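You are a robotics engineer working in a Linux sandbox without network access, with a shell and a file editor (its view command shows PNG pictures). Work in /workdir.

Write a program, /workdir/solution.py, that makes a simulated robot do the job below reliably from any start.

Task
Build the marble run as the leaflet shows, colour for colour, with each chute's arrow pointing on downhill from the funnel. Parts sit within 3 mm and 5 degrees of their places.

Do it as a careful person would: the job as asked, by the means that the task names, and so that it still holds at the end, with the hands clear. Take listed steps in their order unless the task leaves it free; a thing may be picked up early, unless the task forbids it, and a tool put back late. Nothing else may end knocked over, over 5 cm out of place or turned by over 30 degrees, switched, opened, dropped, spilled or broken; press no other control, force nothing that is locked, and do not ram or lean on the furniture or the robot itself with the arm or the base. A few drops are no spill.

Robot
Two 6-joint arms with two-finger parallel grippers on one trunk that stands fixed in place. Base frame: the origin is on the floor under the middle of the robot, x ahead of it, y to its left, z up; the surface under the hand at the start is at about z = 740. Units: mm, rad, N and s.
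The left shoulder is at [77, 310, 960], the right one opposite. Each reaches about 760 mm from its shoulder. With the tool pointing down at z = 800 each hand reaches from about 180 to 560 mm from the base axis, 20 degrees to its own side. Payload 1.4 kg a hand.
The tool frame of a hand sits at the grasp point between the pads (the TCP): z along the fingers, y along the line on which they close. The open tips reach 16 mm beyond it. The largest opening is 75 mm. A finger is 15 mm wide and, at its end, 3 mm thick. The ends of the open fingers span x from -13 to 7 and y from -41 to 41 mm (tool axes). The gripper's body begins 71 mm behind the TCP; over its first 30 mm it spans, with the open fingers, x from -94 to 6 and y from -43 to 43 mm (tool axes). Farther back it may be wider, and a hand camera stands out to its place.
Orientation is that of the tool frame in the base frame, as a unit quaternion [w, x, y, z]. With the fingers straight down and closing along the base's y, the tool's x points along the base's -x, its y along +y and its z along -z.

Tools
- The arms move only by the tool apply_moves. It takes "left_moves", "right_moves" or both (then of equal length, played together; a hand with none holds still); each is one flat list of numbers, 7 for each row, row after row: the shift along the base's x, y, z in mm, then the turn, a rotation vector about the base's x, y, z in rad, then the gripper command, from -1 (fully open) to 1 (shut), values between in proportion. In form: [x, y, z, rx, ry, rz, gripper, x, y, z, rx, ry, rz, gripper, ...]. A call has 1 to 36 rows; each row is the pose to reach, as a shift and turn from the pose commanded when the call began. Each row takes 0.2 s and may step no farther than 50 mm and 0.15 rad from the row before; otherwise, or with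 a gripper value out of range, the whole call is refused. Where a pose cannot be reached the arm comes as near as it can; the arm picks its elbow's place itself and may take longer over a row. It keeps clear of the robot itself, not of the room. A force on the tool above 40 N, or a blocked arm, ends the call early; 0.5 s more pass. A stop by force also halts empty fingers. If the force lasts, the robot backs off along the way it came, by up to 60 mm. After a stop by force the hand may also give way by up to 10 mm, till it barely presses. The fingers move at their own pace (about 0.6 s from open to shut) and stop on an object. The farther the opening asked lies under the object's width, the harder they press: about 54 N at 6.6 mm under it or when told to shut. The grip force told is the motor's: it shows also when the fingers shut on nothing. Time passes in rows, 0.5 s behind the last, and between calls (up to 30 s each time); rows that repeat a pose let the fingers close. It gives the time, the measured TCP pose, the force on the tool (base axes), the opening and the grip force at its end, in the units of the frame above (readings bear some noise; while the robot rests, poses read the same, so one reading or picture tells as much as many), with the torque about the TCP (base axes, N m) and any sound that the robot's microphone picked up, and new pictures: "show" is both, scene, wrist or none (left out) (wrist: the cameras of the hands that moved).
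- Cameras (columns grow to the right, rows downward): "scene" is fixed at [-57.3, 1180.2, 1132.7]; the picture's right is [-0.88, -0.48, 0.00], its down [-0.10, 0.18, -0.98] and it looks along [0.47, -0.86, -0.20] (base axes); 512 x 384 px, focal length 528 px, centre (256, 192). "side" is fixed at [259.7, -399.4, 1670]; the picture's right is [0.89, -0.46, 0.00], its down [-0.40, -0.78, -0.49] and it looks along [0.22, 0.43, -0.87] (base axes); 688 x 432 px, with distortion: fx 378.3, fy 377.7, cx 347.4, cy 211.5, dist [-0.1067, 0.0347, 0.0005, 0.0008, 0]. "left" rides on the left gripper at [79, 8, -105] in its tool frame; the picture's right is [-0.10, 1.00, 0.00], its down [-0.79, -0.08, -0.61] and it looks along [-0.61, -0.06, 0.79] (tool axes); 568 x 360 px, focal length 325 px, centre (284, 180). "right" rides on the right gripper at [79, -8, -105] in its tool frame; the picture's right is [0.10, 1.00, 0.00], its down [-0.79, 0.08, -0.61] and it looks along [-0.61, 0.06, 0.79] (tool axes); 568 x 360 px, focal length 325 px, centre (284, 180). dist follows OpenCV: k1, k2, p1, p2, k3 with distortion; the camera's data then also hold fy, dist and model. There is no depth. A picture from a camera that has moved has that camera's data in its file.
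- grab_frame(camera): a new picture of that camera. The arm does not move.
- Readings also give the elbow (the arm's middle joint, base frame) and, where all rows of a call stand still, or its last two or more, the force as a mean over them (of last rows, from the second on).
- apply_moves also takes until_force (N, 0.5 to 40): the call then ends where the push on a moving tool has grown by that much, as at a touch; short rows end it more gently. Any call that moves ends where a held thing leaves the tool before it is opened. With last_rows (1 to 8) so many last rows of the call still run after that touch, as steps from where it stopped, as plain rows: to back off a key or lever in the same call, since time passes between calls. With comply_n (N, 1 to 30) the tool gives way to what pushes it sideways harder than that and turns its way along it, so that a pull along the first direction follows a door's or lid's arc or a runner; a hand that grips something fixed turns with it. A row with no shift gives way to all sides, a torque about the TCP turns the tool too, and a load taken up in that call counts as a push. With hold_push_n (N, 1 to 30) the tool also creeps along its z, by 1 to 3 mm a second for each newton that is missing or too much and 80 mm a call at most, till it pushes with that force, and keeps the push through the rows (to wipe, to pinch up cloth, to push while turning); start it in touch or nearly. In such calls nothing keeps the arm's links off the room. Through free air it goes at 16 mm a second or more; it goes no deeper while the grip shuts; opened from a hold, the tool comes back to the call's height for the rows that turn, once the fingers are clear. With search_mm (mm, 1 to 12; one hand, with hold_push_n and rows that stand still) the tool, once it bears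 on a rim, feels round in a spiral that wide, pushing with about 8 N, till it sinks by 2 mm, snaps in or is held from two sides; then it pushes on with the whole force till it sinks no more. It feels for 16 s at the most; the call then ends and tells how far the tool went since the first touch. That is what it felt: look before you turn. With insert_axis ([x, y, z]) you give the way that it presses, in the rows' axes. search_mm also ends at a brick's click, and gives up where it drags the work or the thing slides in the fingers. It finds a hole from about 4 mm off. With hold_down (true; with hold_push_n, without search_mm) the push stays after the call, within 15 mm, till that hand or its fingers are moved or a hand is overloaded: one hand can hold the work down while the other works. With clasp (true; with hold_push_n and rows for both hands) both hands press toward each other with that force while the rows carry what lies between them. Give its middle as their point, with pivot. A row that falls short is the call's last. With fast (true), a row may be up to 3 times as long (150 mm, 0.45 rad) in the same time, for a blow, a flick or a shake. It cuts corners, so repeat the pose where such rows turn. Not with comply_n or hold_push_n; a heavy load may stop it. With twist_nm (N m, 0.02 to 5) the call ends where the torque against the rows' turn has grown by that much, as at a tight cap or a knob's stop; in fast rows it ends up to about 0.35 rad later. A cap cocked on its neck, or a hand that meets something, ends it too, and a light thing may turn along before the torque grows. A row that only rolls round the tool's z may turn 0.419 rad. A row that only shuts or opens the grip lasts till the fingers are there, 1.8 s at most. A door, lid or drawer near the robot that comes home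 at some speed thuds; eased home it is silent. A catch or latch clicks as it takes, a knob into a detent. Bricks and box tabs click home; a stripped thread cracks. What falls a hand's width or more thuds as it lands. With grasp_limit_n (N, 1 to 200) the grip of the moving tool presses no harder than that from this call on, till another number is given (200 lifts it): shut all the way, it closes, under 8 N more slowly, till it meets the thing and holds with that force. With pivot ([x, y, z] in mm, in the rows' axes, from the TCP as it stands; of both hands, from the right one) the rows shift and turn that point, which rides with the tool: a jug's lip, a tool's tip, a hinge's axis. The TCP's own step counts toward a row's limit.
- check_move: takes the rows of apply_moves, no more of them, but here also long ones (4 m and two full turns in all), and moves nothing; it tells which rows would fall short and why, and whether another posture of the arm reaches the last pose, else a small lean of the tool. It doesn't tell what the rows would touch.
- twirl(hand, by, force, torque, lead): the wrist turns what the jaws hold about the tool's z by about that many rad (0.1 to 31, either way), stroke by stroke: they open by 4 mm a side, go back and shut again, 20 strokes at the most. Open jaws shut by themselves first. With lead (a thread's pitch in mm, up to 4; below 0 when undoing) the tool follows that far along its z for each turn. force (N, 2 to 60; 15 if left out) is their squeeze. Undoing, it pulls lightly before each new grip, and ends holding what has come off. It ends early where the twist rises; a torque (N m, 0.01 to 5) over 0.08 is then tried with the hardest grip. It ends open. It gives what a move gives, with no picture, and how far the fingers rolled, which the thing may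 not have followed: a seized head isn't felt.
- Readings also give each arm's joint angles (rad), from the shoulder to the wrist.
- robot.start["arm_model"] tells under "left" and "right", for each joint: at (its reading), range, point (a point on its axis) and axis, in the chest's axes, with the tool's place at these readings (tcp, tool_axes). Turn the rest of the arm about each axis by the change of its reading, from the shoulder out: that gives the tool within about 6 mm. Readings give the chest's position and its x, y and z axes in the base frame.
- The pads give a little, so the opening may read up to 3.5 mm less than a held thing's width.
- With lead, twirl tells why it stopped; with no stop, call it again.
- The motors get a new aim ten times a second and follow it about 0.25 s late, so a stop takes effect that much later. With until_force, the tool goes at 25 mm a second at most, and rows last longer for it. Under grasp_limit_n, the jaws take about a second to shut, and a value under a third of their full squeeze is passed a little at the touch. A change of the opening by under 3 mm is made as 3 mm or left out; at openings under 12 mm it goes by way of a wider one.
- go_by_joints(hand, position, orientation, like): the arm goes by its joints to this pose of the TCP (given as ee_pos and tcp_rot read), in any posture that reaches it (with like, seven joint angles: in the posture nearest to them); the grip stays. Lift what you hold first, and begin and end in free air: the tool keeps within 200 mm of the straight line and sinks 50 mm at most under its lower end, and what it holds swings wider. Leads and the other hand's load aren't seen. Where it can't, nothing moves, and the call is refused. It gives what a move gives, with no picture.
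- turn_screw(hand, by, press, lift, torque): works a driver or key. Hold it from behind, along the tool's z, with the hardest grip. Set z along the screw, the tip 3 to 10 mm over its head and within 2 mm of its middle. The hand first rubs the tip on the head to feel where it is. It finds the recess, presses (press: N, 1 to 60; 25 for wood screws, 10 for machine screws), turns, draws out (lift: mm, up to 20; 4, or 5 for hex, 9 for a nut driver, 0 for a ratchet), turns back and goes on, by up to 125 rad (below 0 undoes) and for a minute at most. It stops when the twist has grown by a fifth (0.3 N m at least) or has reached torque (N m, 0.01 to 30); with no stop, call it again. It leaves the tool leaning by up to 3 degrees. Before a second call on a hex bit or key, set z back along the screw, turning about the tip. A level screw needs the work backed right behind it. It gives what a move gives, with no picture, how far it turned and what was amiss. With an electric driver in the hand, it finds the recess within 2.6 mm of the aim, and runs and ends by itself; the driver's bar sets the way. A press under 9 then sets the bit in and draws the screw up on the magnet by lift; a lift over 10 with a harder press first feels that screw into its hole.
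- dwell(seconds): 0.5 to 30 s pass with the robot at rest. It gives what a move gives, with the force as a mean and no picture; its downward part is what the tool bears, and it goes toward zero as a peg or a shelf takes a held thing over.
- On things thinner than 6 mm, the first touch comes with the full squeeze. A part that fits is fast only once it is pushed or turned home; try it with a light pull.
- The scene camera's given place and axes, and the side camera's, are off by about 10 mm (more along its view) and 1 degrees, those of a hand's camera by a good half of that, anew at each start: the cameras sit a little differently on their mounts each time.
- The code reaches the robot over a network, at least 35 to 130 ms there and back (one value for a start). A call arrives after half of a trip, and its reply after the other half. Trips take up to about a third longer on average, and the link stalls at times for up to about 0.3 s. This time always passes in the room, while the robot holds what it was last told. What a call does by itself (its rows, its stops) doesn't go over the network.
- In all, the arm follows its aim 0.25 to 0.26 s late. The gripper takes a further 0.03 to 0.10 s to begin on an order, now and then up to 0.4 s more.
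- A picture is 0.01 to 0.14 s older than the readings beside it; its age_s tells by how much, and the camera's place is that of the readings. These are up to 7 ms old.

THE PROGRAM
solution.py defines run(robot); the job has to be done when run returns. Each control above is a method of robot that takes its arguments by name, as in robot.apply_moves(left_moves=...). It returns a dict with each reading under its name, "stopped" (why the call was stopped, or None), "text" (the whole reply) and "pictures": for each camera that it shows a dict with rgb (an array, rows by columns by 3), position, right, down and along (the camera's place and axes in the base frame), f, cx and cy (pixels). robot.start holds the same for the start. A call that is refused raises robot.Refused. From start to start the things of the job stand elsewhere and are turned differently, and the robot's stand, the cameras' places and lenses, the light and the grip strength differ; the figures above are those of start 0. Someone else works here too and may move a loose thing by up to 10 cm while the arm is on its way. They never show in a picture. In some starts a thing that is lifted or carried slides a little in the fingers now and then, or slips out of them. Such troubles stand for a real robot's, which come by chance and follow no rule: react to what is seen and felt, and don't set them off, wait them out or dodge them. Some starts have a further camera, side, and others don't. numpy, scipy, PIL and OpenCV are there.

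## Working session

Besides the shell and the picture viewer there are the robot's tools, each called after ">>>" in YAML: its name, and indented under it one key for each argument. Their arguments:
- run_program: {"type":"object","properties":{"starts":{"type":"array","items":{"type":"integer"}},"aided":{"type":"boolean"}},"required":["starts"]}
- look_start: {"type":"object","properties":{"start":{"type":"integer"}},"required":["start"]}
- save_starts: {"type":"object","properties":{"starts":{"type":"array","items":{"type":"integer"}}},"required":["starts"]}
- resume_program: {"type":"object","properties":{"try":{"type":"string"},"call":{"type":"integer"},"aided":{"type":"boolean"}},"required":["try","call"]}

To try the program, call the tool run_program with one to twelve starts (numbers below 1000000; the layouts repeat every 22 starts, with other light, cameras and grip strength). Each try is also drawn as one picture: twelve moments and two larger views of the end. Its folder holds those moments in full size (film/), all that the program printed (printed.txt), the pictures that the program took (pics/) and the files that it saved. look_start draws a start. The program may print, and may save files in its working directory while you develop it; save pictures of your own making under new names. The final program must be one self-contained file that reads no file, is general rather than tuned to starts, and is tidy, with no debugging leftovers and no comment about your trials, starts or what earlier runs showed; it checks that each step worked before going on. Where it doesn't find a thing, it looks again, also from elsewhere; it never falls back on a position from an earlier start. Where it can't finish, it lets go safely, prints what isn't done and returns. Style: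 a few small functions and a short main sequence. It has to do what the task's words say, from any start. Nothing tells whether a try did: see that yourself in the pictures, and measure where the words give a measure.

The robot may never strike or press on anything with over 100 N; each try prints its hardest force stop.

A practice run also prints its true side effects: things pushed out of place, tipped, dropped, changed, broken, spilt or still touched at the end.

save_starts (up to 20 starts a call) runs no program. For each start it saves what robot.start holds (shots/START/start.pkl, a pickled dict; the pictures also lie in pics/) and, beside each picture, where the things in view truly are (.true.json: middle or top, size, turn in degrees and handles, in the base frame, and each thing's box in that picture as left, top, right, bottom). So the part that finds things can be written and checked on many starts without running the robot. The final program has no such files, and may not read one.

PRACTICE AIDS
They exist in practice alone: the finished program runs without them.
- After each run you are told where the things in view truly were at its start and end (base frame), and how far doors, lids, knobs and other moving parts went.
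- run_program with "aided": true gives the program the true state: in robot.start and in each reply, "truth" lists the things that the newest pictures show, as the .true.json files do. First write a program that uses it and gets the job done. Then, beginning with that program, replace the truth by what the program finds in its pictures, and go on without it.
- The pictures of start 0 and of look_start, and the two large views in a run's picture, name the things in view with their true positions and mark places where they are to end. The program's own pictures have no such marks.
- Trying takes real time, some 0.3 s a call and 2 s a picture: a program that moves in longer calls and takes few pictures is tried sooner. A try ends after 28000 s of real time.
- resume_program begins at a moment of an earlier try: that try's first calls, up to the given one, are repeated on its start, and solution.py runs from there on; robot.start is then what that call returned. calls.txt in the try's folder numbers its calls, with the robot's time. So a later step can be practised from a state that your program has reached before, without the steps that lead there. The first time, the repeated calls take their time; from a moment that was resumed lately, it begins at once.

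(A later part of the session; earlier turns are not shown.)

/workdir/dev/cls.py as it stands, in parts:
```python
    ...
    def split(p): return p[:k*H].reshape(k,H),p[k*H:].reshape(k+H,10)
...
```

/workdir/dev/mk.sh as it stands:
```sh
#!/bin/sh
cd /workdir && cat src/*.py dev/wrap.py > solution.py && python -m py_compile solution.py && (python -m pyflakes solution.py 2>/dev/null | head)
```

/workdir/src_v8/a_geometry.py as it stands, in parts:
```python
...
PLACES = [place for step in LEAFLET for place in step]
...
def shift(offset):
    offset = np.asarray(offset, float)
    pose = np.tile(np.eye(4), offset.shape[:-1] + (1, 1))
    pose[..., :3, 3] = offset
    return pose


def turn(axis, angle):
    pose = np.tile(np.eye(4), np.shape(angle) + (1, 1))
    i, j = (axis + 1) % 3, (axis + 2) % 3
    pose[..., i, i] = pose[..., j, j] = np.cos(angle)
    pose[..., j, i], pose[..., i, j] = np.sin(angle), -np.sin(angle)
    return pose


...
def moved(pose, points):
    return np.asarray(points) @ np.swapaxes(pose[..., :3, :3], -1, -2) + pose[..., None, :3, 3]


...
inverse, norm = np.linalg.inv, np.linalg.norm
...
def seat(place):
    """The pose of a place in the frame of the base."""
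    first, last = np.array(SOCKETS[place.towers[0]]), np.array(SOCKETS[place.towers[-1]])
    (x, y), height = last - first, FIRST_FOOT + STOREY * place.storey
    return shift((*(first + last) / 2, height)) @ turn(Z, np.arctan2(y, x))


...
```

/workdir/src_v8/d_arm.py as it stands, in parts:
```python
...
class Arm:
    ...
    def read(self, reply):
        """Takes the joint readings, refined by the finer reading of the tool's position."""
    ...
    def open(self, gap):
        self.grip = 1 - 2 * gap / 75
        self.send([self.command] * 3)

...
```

>>> run_program:
  starts: [1111,1112,1113,1114,1115,1116,1117,1118,1119,1120,1121]

```text
start 1111: the program ran to its end; ended at 776 s after 452 calls; force stops 0; side effects: none; picture: runs/034_start1111/film.png
truly, at the start (base frame, mm): marble run base middle [570.0, 57.0, 755.0], turned -80.0 degrees; red column middle [485.0, 223.0, 769.0], turned -74.0 degrees; red column middle [689.0, -93.0, 769.0], turned -119.0 degrees; red column middle [534.0, 356.0, 769.0], turned -91.0 degrees; blue column middle [450.0, -126.0, 769.0], turned -118.0 degrees; blue column middle [409.0, 284.0, 769.0], turned -83.0 degrees; yellow column middle [450.0, -257.0, 769.0], turned -64.0 degrees; green column middle [559.0, 213.0, 769.0], turned -96.0 degrees; orange chute middle [626.0, 288.0, 769.0], turned -95.0 degrees; purple chute middle [543.0, -212.0, 769.0], turned 86.0 degrees; teal chute middle [625.0, -149.0, 769.0], turned -88.0 degrees; yellow funnel middle [706.0, 225.0, 768.0], turned -90.0 degrees; pink turret middle [417.0, -190.0, 768.0], turned -92.0 degrees; pink turret middle [493.0, 287.0, 768.0], turned -92.0 degrees; pink turret middle [712.0, -224.0, 768.0], turned -111.0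 degrees
truly, at the end (base frame, mm): marble run base middle [552.0, 53.0, 755.0], turned -89.0 degrees; red column middle [605.0, 109.0, 837.0], turned -101.0 degrees; red column middle [605.0, 109.0, 885.0], turned -93.0 degrees; red column middle [606.0, 109.0, 789.0], turned -129.0 degrees; blue column middle [608.0, -1.0, 789.0], turned -130.0 degrees; blue column middle [608.0, -1.0, 837.0], turned -118.0 degrees; yellow column middle [498.0, -3.0, 789.0], turned -30.0 degrees; green column middle [495.0, 107.0, 789.0], turned -118.0 degrees; orange chute middle [606.0, 54.0, 933.0], turned -88.0 degrees; purple chute middle [553.0, -2.0, 885.0], turned -178.0 degrees; teal chute middle [497.0, 52.0, 837.0], turned 91.0 degrees; yellow funnel middle [604.0, 110.0, 980.0], turned -97.0 degrees; pink turret middle [498.0, -4.0, 932.0], turned -73.0 degrees; pink turret middle [496.0, 106.0, 884.0], turned -113.0 degrees; pink turret middle [608.0, 0.0, 980.0], turned -91.0 degrees

start 1112: the program ran to its end; ended at 684 s after 372 calls; force stops 0; side effects: none; picture: runs/034_start1112/film.png
truly, at the start (base frame, mm): marble run base middle [560.0, 50.0, 755.0], turned -96.0 degrees; red column middle [411.0, 226.0, 769.0], turned -94.0 degrees; red column middle [703.0, -107.0, 769.0], turned -115.0 degrees; red column middle [525.0, 365.0, 769.0], turned -108.0 degrees; blue column middle [404.0, -5.0, 769.0], turned -94.0 degrees; blue column middle [462.0, 308.0, 769.0], turned -87.0 degrees; yellow column middle [426.0, -289.0, 769.0], turned -78.0 degrees; green column middle [507.0, 218.0, 769.0], turned -86.0 degrees; orange chute middle [623.0, 291.0, 769.0], turned -97.0 degrees; purple chute middle [536.0,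 -174.0, 769.0], turned 90.0 degrees; teal chute middle [625.0, -150.0, 769.0], turned -96.0 degrees; yellow funnel middle [731.0, 162.0, 768.0], turned -78.0 degrees; pink turret middle [447.0, -131.0, 768.0], turned -71.0 degrees; pink turret middle [547.0, 287.0, 768.0], turned -114.0 degrees; pink turret middle [724.0, -181.0, 768.0], turned -102.0 degrees
truly, at the end (base frame, mm): marble run base middle [561.0, 50.0, 755.0], turned -96.0 degrees; red column middle [621.0, 100.0, 789.0], turned -101.0 degrees; red column middle [620.0, 100.0, 885.0], turned -129.0 degrees; red column middle [620.0, 100.0, 837.0], turned -129.0 degrees; blue column middle [611.0, -10.0, 837.0], turned -103.0 degrees; blue column middle [611.0, -10.0, 789.0], turned -119.0 degrees; yellow column middle [501.0, 1.0, 789.0], turned -53.0 degrees; green column middle [513.0, 110.0, 789.0], turned -97.0 degrees; orange chute middle [615.0, 45.0, 933.0], turned -95.0 degrees; purple chute middle [556.0, -5.0, 885.0], turned 174.0 degrees; teal chute middle [507.0, 56.0, 837.0], turned 84.0 degrees; yellow funnel middle [620.0, 100.0, 980.0], turned -95.0 degrees; pink turret middle [502.0, 1.0, 932.0], turned -65.0 degrees; pink turret middle [514.0, 111.0, 884.0], turned -128.0 degrees; pink turret middle [611.0, -9.0, 980.0], turned -81.0 degrees

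start 1113: the program ran to its end; ended at 794 s after 463 calls; force stops 0; side effects: none; picture: runs/034_start1113/film.png
truly, at the start (base frame, mm): marble run base middle [619.0, 19.0, 755.0], turned -83.0 degrees; red column middle [428.0, 185.0, 769.0], turned -92.0 degrees; red column middle [712.0, -142.0, 769.0], turned -120.0 degrees; red column middle [462.0, 304.0, 769.0], turned -101.0 degrees; blue column middle [410.0, -69.0, 769.0], turned -91.0 degrees; blue column middle [440.0, 249.0, 769.0], turned -91.0 degrees; yellow column middle [455.0, -359.0, 769.0], turned -120.0 degrees; green column middle [426.0, 107.0, 769.0], turned -78.0 degrees; orange chute middle [601.0, 261.0, 769.0], turned -93.0 degrees; purple chute middle [522.0, -253.0, 769.0], turned 92.0 degrees; teal chute middle [585.0, -261.0, 769.0], turned -90.0 degrees; yellow funnel middle [683.0, 231.0, 768.0], turned -93.0 degrees; pink turret middle [444.0, -280.0, 768.0], turned -88.0 degrees; pink turret middle [498.0, 207.0, 768.0], turned -83.0 degrees; pink turret middle [690.0, -277.0, 768.0], turned -62.0 degrees
truly, at the end (base frame, mm): marble run base middle [587.0, 14.0, 755.0], turned -91.0 degrees; red column middle [642.0, 69.0, 885.0], turned -94.0 degrees; red column middle [643.0, 68.0, 789.0], turned -99.0 degrees; red column middle [643.0, 68.0, 837.0], turned -126.0 degrees; blue column middle [641.0, -42.0, 789.0], turned -110.0 degrees; blue column middle [641.0, -41.0, 837.0], turned -131.0 degrees; yellow column middle [531.0, -40.0, 789.0], turned -83.0 degrees; green column middle [532.0, 70.0, 789.0], turned -71.0 degrees; orange chute middle [641.0, 13.0, 933.0], turned -91.0 degrees; purple chute middle [586.0, -40.0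, 885.0], turned 179.0 degrees; teal chute middle [531.0, 15.0, 837.0], turned 89.0 degrees; yellow funnel middle [642.0, 68.0, 980.0], turned -107.0 degrees; pink turret middle [531.0, -40.0, 932.0], turned -53.0 degrees; pink turret middle [641.0, -41.0, 980.0], turned -109.0 degrees; pink turret middle [532.0, 70.0, 884.0], turned -20.0 degrees
Trouble: the green column is not where it was

start 1114: the program ran to its end; ended at 836 s after 471 calls; force stops 0; side effects: none; picture: runs/034_start1114/film.png
truly, at the start (base frame, mm): marble run base middle [612.0, 59.0, 755.0], turned -74.0 degrees; red column middle [437.0, 202.0, 769.0], turned -121.0 degrees; red column middle [722.0, -105.0, 769.0], turned -118.0 degrees; red column middle [454.0, 358.0, 769.0], turned -99.0 degrees; blue column middle [409.0, -83.0, 769.0], turned -56.0 degrees; blue column middle [455.0, 286.0, 769.0], turned -120.0 degrees; yellow column middle [566.0, -321.0, 769.0], turned -60.0 degrees; green column middle [545.0, 225.0, 769.0], turned -80.0 degrees; orange chute middle [631.0, 300.0, 769.0], turned -89.0 degrees; purple chute middle [541.0, -185.0, 769.0], turned 75.0 degrees; teal chute middle [633.0, -198.0, 769.0], turned -90.0 degrees; yellow funnel middle [728.0, 284.0, 768.0], turned -106.0 degrees; pink turret middle [444.0, -211.0, 768.0], turned -82.0 degrees; pink turret middle [567.0, 322.0, 768.0], turned -100.0 degrees; pink turret middle [744.0, -203.0, 768.0], turned -76.0 degrees
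truly, at the end (base frame, mm): marble run base middle [590.0, 72.0, 755.0], turned -75.0 degrees; red column middle [629.0, 139.0, 789.0], turned -116.0 degrees; red column middle [629.0, 139.0, 885.0], turned -106.0 degrees; red column middle [630.0, 139.0, 837.0], turned -124.0 degrees; blue column middle [657.0, 33.0, 789.0], turned -37.0 degrees; blue column middle [658.0, 33.0, 837.0], turned -145.0 degrees; yellow column middle [551.0, 5.0, 789.0], turned -38.0 degrees; green column middle [523.0, 112.0, 789.0], turned -84.0 degrees; orange chute middle [643.0, 87.0, 933.0], turned -75.0 degrees; purple chute middle [605.0, 19.0, 885.0], turned -165.0 degrees; teal chute middle [537.0, 59.0, 837.0], turned 105.0 degrees; yellow funnel middle [628.0, 140.0, 980.0], turned -123.0 degrees; pink turret middle [657.0, 34.0, 980.0], turned -53.0 degrees; pink turret middle [524.0, 112.0, 884.0], turned -129.0 degrees; pink turret middle [551.0, 5.0, 932.0], turned -56.0 degrees
Trouble: the red column is not where it was

start 1115: the program ran to its end; ended at 699 s after 402 calls; force stops 0; side effects: none; picture: runs/034_start1115/film.png
truly, at the start (base frame, mm): marble run base middle [531.0, -100.0, 755.0], turned -77.0 degrees; red column middle [352.0, 49.0, 769.0], turned -75.0 degrees; red column middle [709.0, -245.0, 769.0], turned -80.0 degrees; red column middle [561.0, 272.0, 769.0], turned -67.0 degrees; blue column middle [368.0, -196.0, 769.0], turned -74.0 degrees; blue column middle [426.0, 199.0, 769.0], turned -112.0 degrees; yellow column middle [439.0, -397.0, 769.0], turned -99.0 degrees; green column middle [413.0, 67.0, 769.0], turned -88.0 degrees; orange chute middle [564.0, 137.0, 769.0], turned -97.0 degrees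; purple chute middle [507.0, -377.0, 769.0], turned 90.0 degrees; teal chute middle [570.0, -341.0, 769.0], turned -92.0 degrees; yellow funnel middle [661.0, 106.0, 768.0], turned -80.0 degrees; pink turret middle [376.0, -269.0, 768.0], turned -66.0 degrees; pink turret middle [461.0, 129.0, 768.0], turned -89.0 degrees; pink turret middle [656.0, -343.0, 768.0], turned -115.0 degrees
truly, at the end (base frame, mm): marble run base middle [533.0, -102.0, 755.0], turned -77.0 degrees; red column middle [574.0, -36.0, 837.0], turned -94.0 degrees; red column middle [575.0, -36.0, 885.0], turned -60.0 degrees; red column middle [574.0, -36.0, 789.0], turned -94.0 degrees; blue column middle [600.0, -143.0, 789.0], turned -81.0 degrees; blue column middle [599.0, -143.0, 837.0], turned -137.0 degrees; yellow column middle [493.0, -168.0, 789.0], turned -72.0 degrees; green column middle [467.0, -61.0, 789.0], turned -91.0 degrees; orange chute middle [587.0, -89.0, 933.0], turned -77.0 degrees; purple chute middle [546.0, -155.0, 885.0], turned -167.0 degrees; teal chute middle [480.0, -115.0, 837.0], turned 103.0 degrees; yellow funnel middle [575.0, -36.0, 980.0], turned -99.0 degrees; pink turret middle [467.0, -61.0, 884.0], turned -46.0 degrees; pink turret middle [492.0, -167.0, 932.0], turned -117.0 degrees; pink turret middle [599.0, -143.0, 980.0], turned -91.0 degrees

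start 1116: the program ran to its end; ended at 891 s after 573 calls; force stops 0; side effects: none; picture: runs/034_start1116/film.png
truly, at the start (base frame, mm): marble run base middle [563.0, 45.0, 755.0], turned -72.0 degrees; red column middle [443.0, 222.0, 769.0], turned -105.0 degrees; red column middle [737.0, -93.0, 769.0], turned -78.0 degrees; red column middle [482.0, 358.0, 769.0], turned -93.0 degrees; blue column middle [441.0, -129.0, 769.0], turned -96.0 degrees; blue column middle [400.0, 278.0, 769.0], turned -91.0 degrees; yellow column middle [539.0, -321.0, 769.0], turned -127.0 degrees; green column middle [555.0, 220.0, 769.0], turned -82.0 degrees; orange chute middle [615.0, 323.0, 769.0], turned -96.0 degrees; purple chute middle [540.0, -185.0, 769.0], turned 104.0 degrees; teal chute middle [617.0, -172.0, 769.0], turned -93.0 degrees; yellow funnel middle [707.0, 265.0, 768.0], turned -80.0 degrees; pink turret middle [447.0, -236.0, 768.0], turned -96.0 degrees; pink turret middle [539.0, 293.0, 768.0], turned -81.0 degrees; pink turret middle [687.0, -245.0, 768.0], turned -67.0 degrees
truly, at the end (base frame, mm): marble run base middle [536.0, 44.0, 755.0], turned -80.0 degrees; red column middle [582.0, 107.0, 837.0], turned -118.0 degrees; red column middle [582.0, 107.0, 885.0], turned -64.0 degrees; red column middle [582.0, 107.0, 789.0], turned -118.0 degrees; blue column middle [600.0, -1.0, 789.0], turned -76.0 degrees; blue column middle [601.0, -1.0, 837.0], turned -113.0 degrees; yellow column middle [492.0, -20.0, 789.0], turned -101.0 degrees; green column middle [473.0, 89.0, 789.0], turned -111.0 degrees; orange chute middle [592.0, 53.0, 933.0], turned -79.0 degrees; purple chute middle [547.0, -10.0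, 885.0], turned -170.0 degrees; teal chute middle [483.0, 35.0, 837.0], turned 100.0 degrees; yellow funnel middle [582.0, 107.0, 980.0], turned -92.0 degrees; pink turret middle [493.0, -19.0, 932.0], turned -67.0 degrees; pink turret middle [474.0, 89.0, 884.0], turned -104.0 degrees; pink turret middle [603.0, -1.0, 980.0], turned -35.0 degrees
Trouble: the teal chute is not where it was
Trouble: stopped in row 7 (left hand): the held thing left the tool; the commanded pose is now the measured one

start 1117: the program ran to its end; ended at 723 s after 410 calls; force stops 0; side effects: none; picture: runs/034_start1117/film.png
truly, at the start (base frame, mm): marble run base middle [609.0, 50.0, 755.0], turned -109.0 degrees; red column middle [462.0, 233.0, 769.0], turned -92.0 degrees; red column middle [690.0, -129.0, 769.0], turned -87.0 degrees; red column middle [528.0, 391.0, 769.0], turned -82.0 degrees; blue column middle [433.0, -44.0, 769.0], turned -97.0 degrees; blue column middle [438.0, 327.0, 769.0], turned -57.0 degrees; yellow column middle [459.0, -250.0, 769.0], turned -69.0 degrees; green column middle [547.0, 233.0, 769.0], turned -98.0 degrees; orange chute middle [608.0, 331.0, 769.0], turned -96.0 degrees; purple chute middle [533.0, -180.0, 769.0], turned 101.0 degrees; teal chute middle [604.0, -185.0, 769.0], turned -84.0 degrees; yellow funnel middle [760.0, 249.0, 768.0], turned -86.0 degrees; pink turret middle [414.0, -175.0, 768.0], turned -71.0 degrees; pink turret middle [521.0, 320.0, 768.0], turned -117.0 degrees; pink turret middle [702.0, -247.0, 768.0], turned -70.0 degrees
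truly, at the end (base frame, mm): marble run base middle [584.0, 43.0, 755.0], turned -113.0 degrees; red column middle [656.0, 72.0, 789.0], turned -110.0 degrees; red column middle [656.0, 72.0, 885.0], turned -99.0 degrees; red column middle [656.0, 72.0, 837.0], turned -115.0 degrees; blue column middle [613.0, -29.0, 837.0], turned -106.0 degrees; blue column middle [613.0, -29.0, 789.0], turned -93.0 degrees; yellow column middle [511.0, 14.0, 789.0], turned -53.0 degrees; green column middle [555.0, 115.0, 789.0], turned -119.0 degrees; orange chute middle [635.0, 22.0, 933.0], turned -113.0 degrees; purple chute middle [562.0, -7.0, 885.0], turned 157.0 degrees; teal chute middle [533.0, 64.0, 837.0], turned 67.0 degrees; yellow funnel middle [657.0, 73.0, 980.0], turned -94.0 degrees; pink turret middle [511.0, 14.0, 932.0], turned -50.0 degrees; pink turret middle [554.0, 115.0, 884.0], turned -146.0 degrees; pink turret middle [614.0, -29.0, 980.0], turned -48.0 degrees

start 1118: the program ran to its end; ended at 835 s after 498 calls; force stops 0; side effects: none; picture: runs/034_start1118/film.png
truly, at the start (base frame, mm): marble run base middle [604.0, 16.0, 755.0], turned -86.0 degrees; red column middle [409.0, 70.0, 769.0], turned -72.0 degrees; red column middle [683.0, -131.0, 769.0], turned -75.0 degrees; red column middle [431.0, 180.0, 769.0], turned -105.0 degrees; blue column middle [433.0, -149.0, 769.0], turned -126.0 degrees; blue column middle [554.0, 320.0, 769.0], turned -58.0 degrees; yellow column middle [506.0, -366.0, 769.0], turned -57.0 degrees; green column middle [552.0, 168.0, 769.0], turned -74.0 degrees; orange chute middle [625.0, 217.0, 769.0], turned -85.0 degrees; purple chute middle [537.0, -239.0,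 769.0], turned 99.0 degrees; teal chute middle [608.0, -175.0, 769.0], turned -84.0 degrees; yellow funnel middle [731.0, 199.0, 768.0], turned -90.0 degrees; pink turret middle [414.0, -227.0, 768.0], turned -93.0 degrees; pink turret middle [508.0, 249.0, 768.0], turned -88.0 degrees; pink turret middle [665.0, -301.0, 768.0], turned -114.0 degrees
truly, at the end (base frame, mm): marble run base middle [569.0, 17.0, 755.0], turned -95.0 degrees; red column middle [629.0, 66.0, 837.0], turned -68.0 degrees; red column middle [628.0, 66.0, 885.0], turned -23.0 degrees; red column middle [628.0, 66.0, 789.0], turned -121.0 degrees; blue column middle [619.0, -43.0, 789.0], turned -106.0 degrees; blue column middle [619.0, -43.0, 837.0], turned -82.0 degrees; yellow column middle [509.0, -33.0, 789.0], turned -22.0 degrees; green column middle [518.0, 76.0, 789.0], turned -95.0 degrees; orange chute middle [624.0, 11.0, 933.0], turned -95.0 degrees; purple chute middle [564.0, -38.0, 885.0], turned 175.0 degrees; teal chute middle [514.0, 21.0, 837.0], turned 85.0 degrees; yellow funnel middle [629.0, 66.0, 980.0], turned -99.0 degrees; pink turret middle [620.0, -44.0, 980.0], turned -63.0 degrees; pink turret middle [519.0, 76.0, 884.0], turned -113.0 degrees; pink turret middle [509.0, -33.0, 932.0], turned -89.0 degrees
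Trouble: the hand does not get to the red column

start 1119: the program ran to its end; ended at 679 s after 384 calls; force stops 0; side effects: none; picture: runs/034_start1119/film.png
truly, at the start (base frame, mm): marble run base middle [546.0, 60.0, 755.0], turned -80.0 degrees; red column middle [460.0, 210.0, 769.0], turned -80.0 degrees; red column middle [716.0, -130.0, 769.0], turned -124.0 degrees; red column middle [450.0, 360.0, 769.0], turned -60.0 degrees; blue column middle [421.0, -97.0, 769.0], turned -58.0 degrees; blue column middle [395.0, 287.0, 769.0], turned -88.0 degrees; yellow column middle [413.0, -297.0, 769.0], turned -91.0 degrees; green column middle [526.0, 213.0, 769.0], turned -89.0 degrees; orange chute middle [616.0, 326.0, 769.0], turned -97.0 degrees; purple chute middle [531.0, -201.0, 769.0], turned 91.0 degrees; teal chute middle [616.0, -149.0, 769.0], turned -101.0 degrees; yellow funnel middle [702.0, 292.0, 768.0], turned -89.0 degrees; pink turret middle [416.0, -181.0, 768.0], turned -118.0 degrees; pink turret middle [486.0, 275.0, 768.0], turned -64.0 degrees; pink turret middle [691.0, -221.0, 768.0], turned -116.0 degrees
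truly, at the end (base frame, mm): marble run base middle [548.0, 62.0, 755.0], turned -79.0 degrees; red column middle [592.0, 126.0, 789.0], turned -91.0 degrees; red column middle [592.0, 126.0, 885.0], turned -112.0 degrees; red column middle [592.0, 126.0, 837.0], turned -85.0 degrees; blue column middle [613.0, 18.0, 789.0], turned -33.0 degrees; blue column middle [612.0, 18.0, 837.0], turned -110.0 degrees; yellow column middle [505.0, -2.0, 789.0], turned -69.0 degrees; green column middle [484.0, 106.0, 789.0], turned -100.0 degrees; orange chute middle [602.0, 73.0, 933.0], turned -80.0 degrees; purple chute middle [558.0, 8.0, 885.0], turned -169.0 degrees; teal chute middle [494.0, 52.0, 837.0], turned 101.0 degrees; yellow funnel middle [592.0, 127.0, 980.0], turned -104.0 degrees; pink turret middle [611.0, 19.0, 980.0], turned -91.0 degrees; pink turret middle [484.0, 105.0, 884.0], turned -86.0 degrees; pink turret middle [504.0, -2.0, 932.0], turned -89.0 degrees

start 1120: the program ran to its end; ended at 716 s after 403 calls; force stops 0; side effects: none; picture: runs/034_start1120/film.png
truly, at the start (base frame, mm): marble run base middle [541.0, 52.0, 755.0], turned -87.0 degrees; red column middle [435.0, 229.0, 769.0], turned -80.0 degrees; red column middle [706.0, -111.0, 769.0], turned -65.0 degrees; red column middle [504.0, 371.0, 769.0], turned -80.0 degrees; blue column middle [483.0, -94.0, 769.0], turned -88.0 degrees; blue column middle [488.0, 228.0, 769.0], turned -92.0 degrees; yellow column middle [469.0, -310.0, 769.0], turned -67.0 degrees; green column middle [551.0, 205.0, 769.0], turned -85.0 degrees; orange chute middle [616.0, 262.0, 769.0], turned -80.0 degrees; purple chute middle [555.0, -147.0, 769.0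], turned 87.0 degrees; teal chute middle [630.0, -151.0, 769.0], turned -87.0 degrees; yellow funnel middle [771.0, 240.0, 768.0], turned -67.0 degrees; pink turret middle [416.0, -153.0, 768.0], turned -91.0 degrees; pink turret middle [512.0, 306.0, 768.0], turned -81.0 degrees; pink turret middle [709.0, -235.0, 768.0], turned -80.0 degrees
truly, at the end (base frame, mm): marble run base middle [541.0, 51.0, 755.0], turned -87.0 degrees; red column middle [593.0, 109.0, 789.0], turned -94.0 degrees; red column middle [593.0, 108.0, 885.0], turned -87.0 degrees; red column middle [593.0, 109.0, 837.0], turned -103.0 degrees; blue column middle [598.0, -1.0, 789.0], turned -72.0 degrees; blue column middle [598.0, -2.0, 837.0], turned -117.0 degrees; yellow column middle [489.0, -6.0, 789.0], turned -30.0 degrees; green column middle [484.0, 103.0, 789.0], turned -98.0 degrees; orange chute middle [596.0, 53.0, 933.0], turned -88.0 degrees; purple chute middle [544.0, -5.0, 885.0], turned -177.0 degrees; teal chute middle [486.0, 48.0, 837.0], turned 92.0 degrees; yellow funnel middle [595.0, 108.0, 980.0], turned -69.0 degrees; pink turret middle [490.0, -7.0, 932.0], turned -78.0 degrees; pink turret middle [485.0, 102.0, 884.0], turned -105.0 degrees; pink turret middle [599.0, -1.0, 980.0], turned -58.0 degrees

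start 1121: the program ran to its end; ended at 735 s after 411 calls; force stops 0; side effects: none; picture: runs/034_start1121/film.png
truly, at the start (base frame, mm): marble run base middle [586.0, -17.0, 755.0], turned -82.0 degrees; red column middle [413.0, 65.0, 769.0], turned -88.0 degrees; red column middle [731.0, -120.0, 769.0], turned -108.0 degrees; red column middle [515.0, 329.0, 769.0], turned -117.0 degrees; blue column middle [456.0, -166.0, 769.0], turned -55.0 degrees; blue column middle [451.0, 203.0, 769.0], turned -91.0 degrees; yellow column middle [478.0, -376.0, 769.0], turned -72.0 degrees; green column middle [540.0, 129.0, 769.0], turned -92.0 degrees; orange chute middle [616.0, 203.0, 769.0], turned -93.0 degrees; purple chute middle [532.0, -241.0, 769.0], turned 92.0 degrees; teal chute middle [607.0, -254.0, 769.0], turned -79.0 degrees; yellow funnel middle [713.0, 239.0, 768.0], turned -118.0 degrees; pink turret middle [460.0, -257.0, 768.0], turned -61.0 degrees; pink turret middle [517.0, 252.0, 768.0], turned -67.0 degrees; pink turret middle [744.0, -191.0, 768.0], turned -60.0 degrees
truly, at the end (base frame, mm): marble run base middle [555.0, -21.0, 755.0], turned -91.0 degrees; red column middle [610.0, 33.0, 789.0], turned -81.0 degrees; red column middle [610.0, 33.0, 885.0], turned -112.0 degrees; red column middle [610.0, 33.0, 837.0], turned -151.0 degrees; blue column middle [609.0, -77.0, 789.0], turned -61.0 degrees; blue column middle [609.0, -76.0, 837.0], turned -128.0 degrees; yellow column middle [499.0, -75.0, 789.0], turned -38.0 degrees; green column middle [501.0, 35.0, 789.0], turned -119.0 degrees; orange chute middle [610.0, -22.0, 933.0], turned -90.0 degrees; purple chute middle [554.0,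 -75.0, 885.0], turned 179.0 degrees; teal chute middle [500.0, -19.0, 837.0], turned 89.0 degrees; yellow funnel middle [611.0, 33.0, 980.0], turned -156.0 degrees; pink turret middle [499.0, -75.0, 932.0], turned -32.0 degrees; pink turret middle [502.0, 36.0, 884.0], turned -90.0 degrees; pink turret middle [610.0, -77.0, 980.0], turned -45.0 degrees
```

```bash
cd /workdir && cat > dev/fin4.py <<'EOF'
"""fin4.py file: compact end states 'name bx by byaw | x y (in PLACES order)'; offsets against the base as told and as fitted."""
import sys
exec(open('src/a_geometry.py').read()); np.set_printoptions(precision=1,suppress=True,linewidth=220)
S=np.array([seat(p)[:2,3] for p in PLACES]); A=[]
for l in open(sys.argv[1]):
    n,*v=l.split(); v=np.array(v,float); P=v[3:].reshape(-1,2)
    def off(b): return P-(S@turn(Z,np.radians(b[2]))[:2,:2].T+b[:2])
    r=least_squares(lambda b:np.r_[(b-v[:3])/.29,off(b)[:4].ravel()/.45],v[:3],bounds=(v[:3]-.5,v[:3]+.5)).x
    A.append(off(r)); print(n,'told max %.1f'%norm(off(v[:3]),axis=1).max(),'fitted',norm(off(r),axis=1))
print('mean x',np.mean(A,0)[:,0]); print('mean y',np.mean(A,0)[:,1]); print('sd x  ',np.std(A,0)[:,0]); print('sd y  ',np.std(A,0)[:,1])
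EOF
python - <<'EOF'
import re,sys
exec(open('/workdir/src/a_geometry.py').read())
out=[]
for l in open('/workdir/tmp/e033.txt'):
    T=[dict(name=m[0].strip(),centre=np.array(eval(m[1])),yaw=float(m[2])) for m in re.findall(r'([a-z ]+?) middle (\[.*?\]), turned (\S+) degrees',l)]
    b=T[0]; B=shift((*b['centre'][:2],740))@turn(Z,np.radians(b['yaw'])); row=[*b['centre'][:2],b['yaw']]
    for p in PLACES:
        c=moved(B@seat(p),[(0,0,29)])[0]; u=min((u for u in T if u['name']==p.colour+' '+p.kind),key=lambda u:norm(u['centre']-c)); row+=list(u['centre'][:2])
    out.append(l[:4]+' '+' '.join('%d'%x for x in row))
open('/workdir/tmp/ends.txt','w').write('\n'.join(out)+'\n')
EOF
cat >> tmp/ends.txt <<'EOF'
1111 552 53 -89 606 109 608 -1 498 -3 495 107 608 -1 605 109 497 52 605 109 553 -2 606 54 608 0 496 106 498 -4 604 110
1112 561 50 -96 621 100 611 -10 501 1 513 110 611 -10 620 100 507 56 620 100 556 -5 615 45 611 -9 514 111 502 1 620 100
1113 587 14 -91 643 68 641 -42 531 -40 532 70 641 -41 643 68 531 15 642 69 586 -40 641 13 641 -41 532 70 531 -40 642 68
1114 590 72 -75 629 139 657 33 551 5 523 112 658 33 630 139 537 59 629 139 605 19 643 87 657 34 524 112 551 5 628 140
1115 533 -102 -77 574 -36 600 -143 493 -168 467 -61 599 -143 574 -36 480 -115 575 -36 546 -155 587 -89 599 -143 467 -61 492 -167 575 -36
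1116 536 44 -80 582 107 600 -1 492 -20 473 89 601 -1 582 107 483 35 582 107 547 -10 592 53 603 -1 474 89 493 -19 582 107
1117 584 43 -113 656 72 613 -29 511 14 555 115 613 -29 656 72 533 64 656 72 562 -7 635 22 614 -29 554 115 511 14 657 73
1118 569 17 -95 628 66 619 -43 509 -33 518 76 619 -43 629 66 514 21 628 66 564 -38 624 11 620 -44 519 76 509 -33 629 66
1119 548 62 -79 592 126 613 18 505 -2 484 106 612 18 592 126 494 52 592 126 558 8 602 73 611 19 484 105 504 -2 592 127
1120 541 51 -87 593 109 598 -1 489 -6 484 103 598 -2 593 109 486 48 593 108 544 -5 596 53 599 -1 485 102 490 -7 595 108
1121 555 -21 -91 610 33 609 -77 499 -75 501 35 609 -76 610 33 500 -19 610 33 554 -75 610 -22 610 -77 502 36 499 -75 611 33
EOF
python dev/fin4.py tmp/ends.txt; cat runs/034_start1116/printed.txt; grep -n -v "apply_moves$" runs/034_start1116/calls.txt | head -20
```

```text
1100 told max 1.6 fitted [0.5 0.7 0.1 0.4 0.9 1.1 0.2 1.1 0.9 1.1 1.5 0.4 1.  0.5]
1101 told max 2.2 fitted [0.3 0.7 0.5 0.3 0.7 0.3 0.8 0.8 0.5 1.3 0.7 0.3 0.6 1.8]
1102 told max 2.0 fitted [0.4 0.6 0.2 0.4 0.6 0.4 0.3 0.7 0.2 1.1 1.5 0.4 0.2 0.7]
1103 told max 1.0 fitted [0.4 0.5 0.5 0.3 0.5 0.6 1.  0.6 0.6 0.3 0.5 0.8 0.5 0.6]
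1104 told max 3.0 fitted [0.6 0.7 0.3 0.8 0.7 1.6 0.4 1.6 0.8 1.6 1.7 0.5 1.4 2.6]
1105 told max 2.4 fitted [1.  0.6 0.5 0.3 0.6 0.5 1.  0.5 0.7 0.9 1.9 1.1 1.9 1.3]
1106 told max 2.5 fitted [0.4 0.4 0.2 0.6 0.4 0.4 0.5 0.4 1.  1.  1.2 0.6 2.3 1.1]
1107 told max 2.2 fitted [0.7 0.6 0.2 0.7 0.6 0.7 1.1 1.6 1.2 1.  0.8 1.9 0.2 2. ]
1108 told max 1.7 fitted [0.9 0.3 0.8 0.2 0.9 1.3 0.5 1.3 0.4 1.4 0.9 0.2 0.8 1.3]
1109 told max 2.0 fitted [0.3 1.1 0.4 0.4 1.1 0.7 0.7 1.4 1.  0.5 0.7 0.4 1.  1.3]
1110 told max 2.1 fitted [0.5 0.6 0.4 0.2 0.6 0.5 0.2 0.5 1.2 1.6 1.5 0.8 0.9 1.8]
1111 told max 2.3 fitted [0.3 0.1 0.1 0.8 0.1 0.8 0.2 0.8 0.1 0.8 0.9 0.9 0.9 2. ]
1112 told max 2.0 fitted [0.8 0.4 0.1 1.  0.4 1.6 0.6 1.6 0.5 1.1 1.1 2.  0.9 1.6]
1113 told max 1.4 fitted [0.3 0.1 0.1 0.8 0.9 0.3 0.9 1.2 1.  0.8 0.9 0.8 0.1 0.7]
1114 told max 1.8 fitted [0.4 0.2 0.2 0.7 0.8 0.9 0.8 0.4 1.  0.9 1.1 1.3 0.2 1.4]
1115 told max 1.2 fitted [0.3 0.5 0.6 0.2 0.5 0.3 0.4 0.8 0.5 0.4 0.5 0.2 1.3 0.8]
1116 told max 3.3 fitted [0.7 0.  0.5 0.3 1.  0.7 0.9 0.7 1.3 1.3 3.  1.1 1.6 0.7]
1117 told max 1.2 fitted [0.  0.2 0.7 0.2 0.2 0.  0.6 0.  0.6 0.8 1.2 0.8 0.7 1.4]
1118 told max 1.7 fitted [0.8 0.3 0.4 0.7 0.3 1.  0.5 0.8 0.1 1.1 1.7 0.4 0.4 1. ]
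1119 told max 1.6 fitted [0.3 0.5 0.5 0.3 0.7 0.3 0.4 0.3 0.6 0.8 1.8 0.7 0.7 0.7]
1120 told max 2.1 fitted [0.3 0.6 0.5 0.7 1.1 0.3 0.5 0.8 1.3 0.9 0.4 2.1 1.3 1.9]
1121 told max 1.5 fitted [0.7 0.1 0.1 0.3 0.9 0.7 1.1 0.7 1.  0.2 1.1 1.7 0.1 0.3]
mean x [-0.1 -0.   0.1 -0.  -0.  -0.3 -0.  -0.5  0.  -0.2  0.4  0.4  0.1 -0.3]
mean y [-0.1  0.1  0.1  0.   0.3  0.1  0.1  0.1  0.2  0.4  0.6  0.   0.3  0.4]
sd x   [0.4 0.4 0.3 0.4 0.5 0.6 0.4 0.6 0.5 0.7 1.  0.8 0.7 1.1]
sd y   [0.3 0.3 0.3 0.3 0.4 0.4 0.5 0.5 0.6 0.6 0.6 0.6 0.7 0.6]
Trouble: the teal chute is not where it was
Trouble: stopped in row 7 (left hand): the held thing left the tool; the commanded pose is now the measured one
1:1 0.8 s go_by_joints
2:2 1.5 s go_by_joints
311:311 510.4 s go_by_joints
```

View /workdir/runs/034_start1116/film.png

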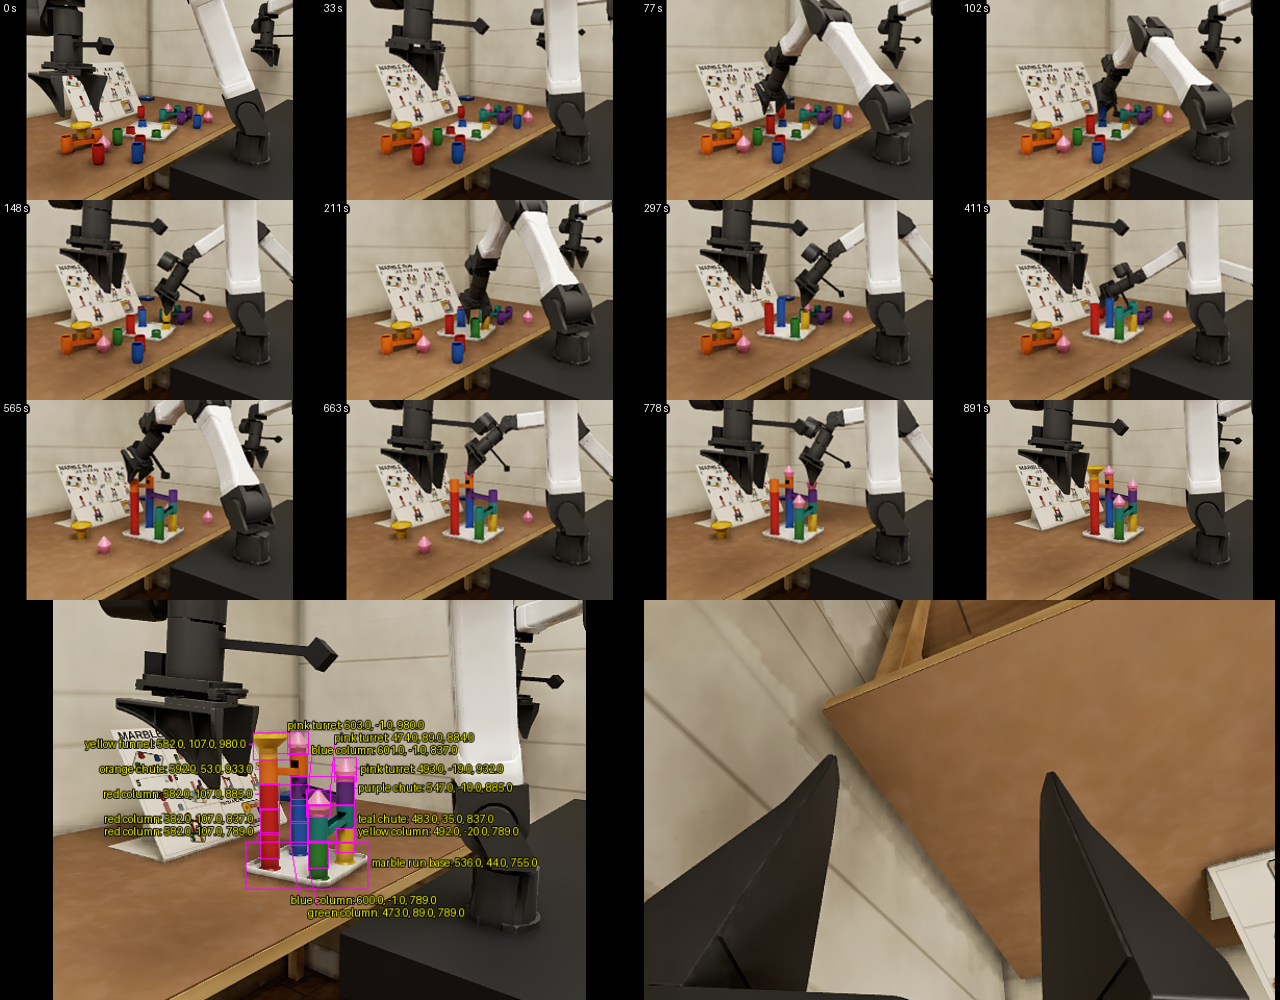

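```bash
cd /workdir && ls runs/034_start1116/pics | grep png | tr '\n' ' ' | cut -c1-3000; cat dev/mont.py; sed -n '300,316p' runs/034_start1116/calls.txt | tr '\n' ';'
```

```text
000_left.png 000_right.png 000_scene.png 000_side.png 008_left.png 011_left.png 017_right.png 020_right.png 022_right.png 028_left.png 030_left.png 034_left.png 037_left.png 039_left.png 041_left.png 045_left.png 047_left.png 053_left.png 055_left.png 059_left.png 062_left.png 064_left.png 068_left.png 070_left.png 076_left.png 079_left.png 082_left.png 088_right.png 091_right.png 095_right.png 099_right.png 101_right.png 104_right.png 109_right.png 111_right.png 115_right.png 118_right.png 121_right.png 125_right.png 128_right.png 130_right.png 137_left.png 139_left.png 142_left.png 145_left.png 148_left.png 150_left.png 153_left.png 156_left.png 160_left.png 163_left.png 166_left.png 168_left.png 171_left.png 176_left.png 179_left.png 181_left.png 186_left.png 188_left.png 192_left.png 194_left.png 196_left.png 199_left.png 203_left.png 205_left.png 211_right.png 213_right.png 216_right.png 218_right.png 220_right.png 222_right.png 227_right.png 230_right.png 233_right.png 237_right.png 240_right.png 242_right.png 245_right.png 247_right.png 249_right.png 254_right.png 257_right.png 259_right.png 262_right.png 264_right.png 266_right.png 269_right.png 272_right.png 274_right.png 278_right.png 280_right.png 284_right.png 286_right.png 288_right.png 293_right.png 295_right.png 298_right.png 301_right.png 305_right.png 307_right.png 309_right.png 312_right.png 315_right.png 317_right.png 319_right.png 323_right.png 328_right.png 332_right.png 340_right.png 342_right.png 347_left.png 349_left.png 352_left.png 357_left.png 359_left.png 361_left.png 363_left.png 366_left.png 369_left.png 372_left.png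 375_left.png 377_left.png 379_left.png 381_left.png 383_left.png 386_left.png 388_left.png 394_right.png 396_right.png 398_right.png 401_right.png 404_right.png 406_right.png 411_right.png 416_right.png 421_right.png 428_right.png 431_right.png 437_right.png 442_right.png 447_right.png 454_right.png 457_right.png 462_right.png 467_right.png 471_right.png 473_right.png 479_left.png 481_left.png 483_left.png 486_left.png 489_left.png 491_left.png 494_left.png 497_left.png 499_left.png 504_right.png 506_right.png 511_right.png 517_right.png 520_right.png 522_right.png 524_right.png 529_right.png 534_right.png 539_right.png 546_right.png 549_right.png 555_right.png 560_right.png 565_right.png 572_right.png 575_right.png 580_right.png 585_right.png 587_right.png 590_right.png 593_right.png 598_left.png 600_left.png 602_left.png 605_left.png 607_left.png 609_left.png 612_left.png 614_left.png 619_left.png 623_right.png 
import sys, cv2, numpy as np, os
def mont(ims,cols,out):
    h=max(i.shape[0] for i in ims); w=max(i.shape[1] for i in ims)
    ims=[cv2.copyMakeBorder(i,0,h-i.shape[0],0,w-i.shape[1],0) for i in ims]
    while len(ims)%cols: ims.append(np.zeros_like(ims[0]))
    cv2.imwrite(out,np.vstack([np.hstack(ims[i:i+cols]) for i in range(0,len(ims),cols)]))
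if __name__=='__main__':
    out,cols,sc=sys.argv[1],int(sys.argv[2]),float(sys.argv[3])
    ims=[]
    for f in sys.argv[4:]:
        a=cv2.imread(f)
        if 'left' in f or 'right' in f: a=a[::-1,::-1]
        a=cv2.resize(a,None,fx=sc,fy=sc,interpolation=cv2.INTER_CUBIC)
        cv2.putText(a,os.path.basename(f)[:-4],(3,14),0,0.5,(255,255,255),1)
        ims.append(a)
    mont(ims,cols,out)
300 488.1 s apply_moves;301 489.3 s apply_moves;302 495.2 s apply_moves;303 500.1 s apply_moves;304 500.9 s apply_moves;305 502.7 s apply_moves;306 503.4 s apply_moves;307 505.1 s apply_moves;308 506.3 s apply_moves;309 507.0 s apply_moves;310 509.6 s apply_moves;311 510.4 s go_by_joints;312 514.5 s apply_moves;313 515.3 s apply_moves;314 518.9 s apply_moves;315 519.7 s apply_moves;316 522.7 s apply_moves;
```

```bash
cd /workdir/runs/034_start1116/pics && python /workdir/dev/mont.py /workdir/tmp/m.png 4 0.55 342_right.png 347_left.png 349_left.png 352_left.png 404_right.png 406_right.png 411_right.png 416_right.png 421_right.png 431_right.png 447_right.png 462_right.png 467_right.png 471_right.png 473_right.png 529_right.png
```

```text
(no output)
```

View /workdir/tmp/m.png

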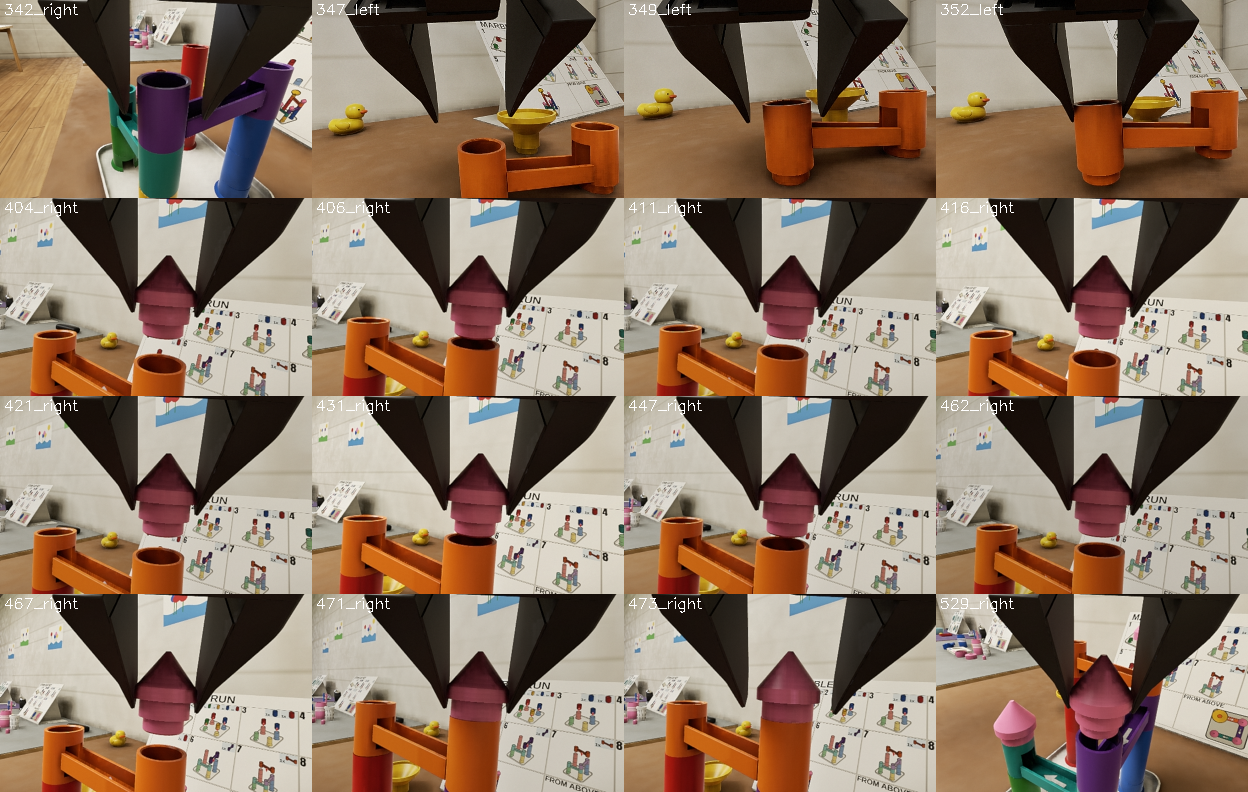

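```bash
cd /workdir && cp solution.py final_v8.py && sh dev/mk.sh
```

```text
(no output)
```

>>> run_program:
  starts: [1116,1118,1104]
  aided: true

```text
start 1116: the program ran to its end; ended at 696 s after 401 calls; force stops 0; side effects: none; picture: runs/035_start1116/film.png
truly, at the start (base frame, mm): marble run base middle [563.0, 45.0, 755.0], turned -72.0 degrees; red column middle [443.0, 222.0, 769.0], turned -105.0 degrees; red column middle [737.0, -93.0, 769.0], turned -78.0 degrees; red column middle [482.0, 358.0, 769.0], turned -93.0 degrees; blue column middle [441.0, -129.0, 769.0], turned -96.0 degrees; blue column middle [400.0, 278.0, 769.0], turned -91.0 degrees; yellow column middle [539.0, -321.0, 769.0], turned -127.0 degrees; green column middle [555.0, 220.0, 769.0], turned -82.0 degrees; orange chute middle [615.0, 323.0, 769.0], turned -96.0 degrees; purple chute middle [540.0, -185.0, 769.0], turned 104.0 degrees; teal chute middle [617.0, -172.0, 769.0], turned -93.0 degrees; yellow funnel middle [707.0, 265.0, 768.0], turned -80.0 degrees; pink turret middle [447.0, -236.0, 768.0], turned -96.0 degrees; pink turret middle [539.0, 293.0, 768.0], turned -81.0 degrees; pink turret middle [687.0, -245.0, 768.0], turned -67.0 degrees
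truly, at the end (base frame, mm): marble run base middle [533.0, 40.0, 755.0], turned -81.0 degrees; red column middle [579.0, 103.0, 837.0], turned -120.0 degrees; red column middle [578.0, 104.0, 885.0], turned -62.0 degrees; red column middle [579.0, 103.0, 789.0], turned -132.0 degrees; blue column middle [596.0, -5.0, 789.0], turned -87.0 degrees; blue column middle [596.0, -5.0, 837.0], turned -117.0 degrees; yellow column middle [488.0, -22.0, 789.0], turned -100.0 degrees; green column middle [471.0, 86.0, 789.0], turned -114.0 degrees; orange chute middle [588.0, 49.0, 933.0], turned -81.0 degrees; purple chute middle [542.0, -13.0, 885.0], turned -171.0 degrees; teal chute middle [479.0, 32.0, 837.0], turned 99.0 degrees; yellow funnel middle [579.0, 104.0, 980.0], turned -95.0 degrees; pink turret middle [488.0, -21.0, 932.0], turned -75.0 degrees; pink turret middle [471.0, 86.0, 884.0], turned -102.0 degrees; pink turret middle [596.0, -5.0, 980.0], turned -49.0 degrees
calls 401 robot time 695.5 real 543 cpu 71

start 1118: the program ran to its end; ended at 779 s after 438 calls; force stops 0; side effects: none; picture: runs/035_start1118/film.png
truly, at the start (base frame, mm): marble run base middle [604.0, 16.0, 755.0], turned -86.0 degrees; red column middle [409.0, 70.0, 769.0], turned -72.0 degrees; red column middle [683.0, -131.0, 769.0], turned -75.0 degrees; red column middle [431.0, 180.0, 769.0], turned -105.0 degrees; blue column middle [433.0, -149.0, 769.0], turned -126.0 degrees; blue column middle [554.0, 320.0, 769.0], turned -58.0 degrees; yellow column middle [506.0, -366.0, 769.0], turned -57.0 degrees; green column middle [552.0, 168.0, 769.0], turned -74.0 degrees; orange chute middle [625.0, 217.0, 769.0], turned -85.0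 degrees; purple chute middle [537.0, -239.0, 769.0], turned 99.0 degrees; teal chute middle [608.0, -175.0, 769.0], turned -84.0 degrees; yellow funnel middle [731.0, 199.0, 768.0], turned -90.0 degrees; pink turret middle [414.0, -227.0, 768.0], turned -93.0 degrees; pink turret middle [508.0, 249.0, 768.0], turned -88.0 degrees; pink turret middle [665.0, -301.0, 768.0], turned -114.0 degrees
truly, at the end (base frame, mm): marble run base middle [572.0, 15.0, 755.0], turned -96.0 degrees; red column middle [632.0, 64.0, 837.0], turned -67.0 degrees; red column middle [631.0, 64.0, 885.0], turned -35.0 degrees; red column middle [632.0, 64.0, 789.0], turned -121.0 degrees; blue column middle [621.0, -45.0, 789.0], turned -105.0 degrees; blue column middle [621.0, -45.0, 837.0], turned -90.0 degrees; yellow column middle [512.0, -34.0, 789.0], turned -13.0 degrees; green column middle [522.0, 76.0, 789.0], turned -96.0 degrees; orange chute middle [626.0, 10.0, 933.0], turned -95.0 degrees; purple chute middle [567.0, -39.0, 885.0], turned 174.0 degrees; teal chute middle [517.0, 21.0, 837.0], turned 84.0 degrees; yellow funnel middle [631.0, 65.0, 980.0], turned -97.0 degrees; pink turret middle [621.0, -45.0, 980.0], turned -65.0 degrees; pink turret middle [523.0, 75.0, 884.0], turned -108.0 degrees; pink turret middle [512.0, -34.0, 932.0], turned -90.0 degrees
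Trouble: the yellow column is not where it was
Trouble: the hand does not get to the red column
calls 438 robot time 779.4 real 576 cpu 79

start 1104: the program ran to its end; ended at 773 s after 414 calls; force stops 0; side effects: none; picture: runs/035_start1104/film.png
truly, at the start (base frame, mm): marble run base middle [569.0, 44.0, 755.0], turned -79.0 degrees; red column middle [452.0, 227.0, 769.0], turned -123.0 degrees; red column middle [602.0, -103.0, 769.0], turned -88.0 degrees; red column middle [494.0, 396.0, 769.0], turned -77.0 degrees; blue column middle [462.0, -115.0, 769.0], turned -82.0 degrees; blue column middle [413.0, 320.0, 769.0], turned -89.0 degrees; yellow column middle [478.0, -271.0, 769.0], turned -68.0 degrees; green column middle [550.0, 204.0, 769.0], turned -82.0 degrees; orange chute middle [605.0, 328.0, 769.0], turned -87.0 degrees; purple chute middle [539.0, -180.0, 769.0], turned 88.0 degrees; teal chute middle [618.0, -225.0, 769.0], turned -92.0 degrees; yellow funnel middle [685.0, 271.0, 768.0], turned -96.0 degrees; pink turret middle [465.0, -183.0, 768.0], turned -73.0 degrees; pink turret middle [535.0, 320.0, 768.0], turned -66.0 degrees; pink turret middle [724.0, -227.0, 768.0], turned -60.0 degrees
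truly, at the end (base frame, mm): marble run base middle [540.0, 42.0, 755.0], turned -88.0 degrees; red column middle [592.0, 99.0, 885.0], turned -130.0 degrees; red column middle [592.0, 99.0, 837.0], turned -58.0 degrees; red column middle [592.0, 99.0, 789.0], turned -118.0 degrees; blue column middle [597.0, -10.0, 789.0], turned -89.0 degrees; blue column middle [597.0, -10.0, 837.0], turned -121.0 degrees; yellow column middle [487.0, -16.0, 789.0], turned -64.0 degrees; green column middle [483.0, 94.0, 789.0], turned -104.0 degrees; orange chute middle [595.0, 44.0, 933.0], turned -88.0 degrees; purple chute middle [542.0, -13.0, 885.0], turned -178.0 degrees; teal chute middle [485.0, 40.0, 837.0], turned 92.0 degrees; yellow funnel middle [592.0, 99.0, 980.0], turned -104.0 degrees; pink turret middle [487.0, -15.0, 932.0], turned -51.0 degrees; pink turret middle [483.0, 95.0, 884.0], turned -82.0 degrees; pink turret middle [598.0, -11.0, 980.0], turned -44.0 degrees
Trouble: the yellow column is not where it was
calls 414 robot time 772.5 real 561 cpu 73
```

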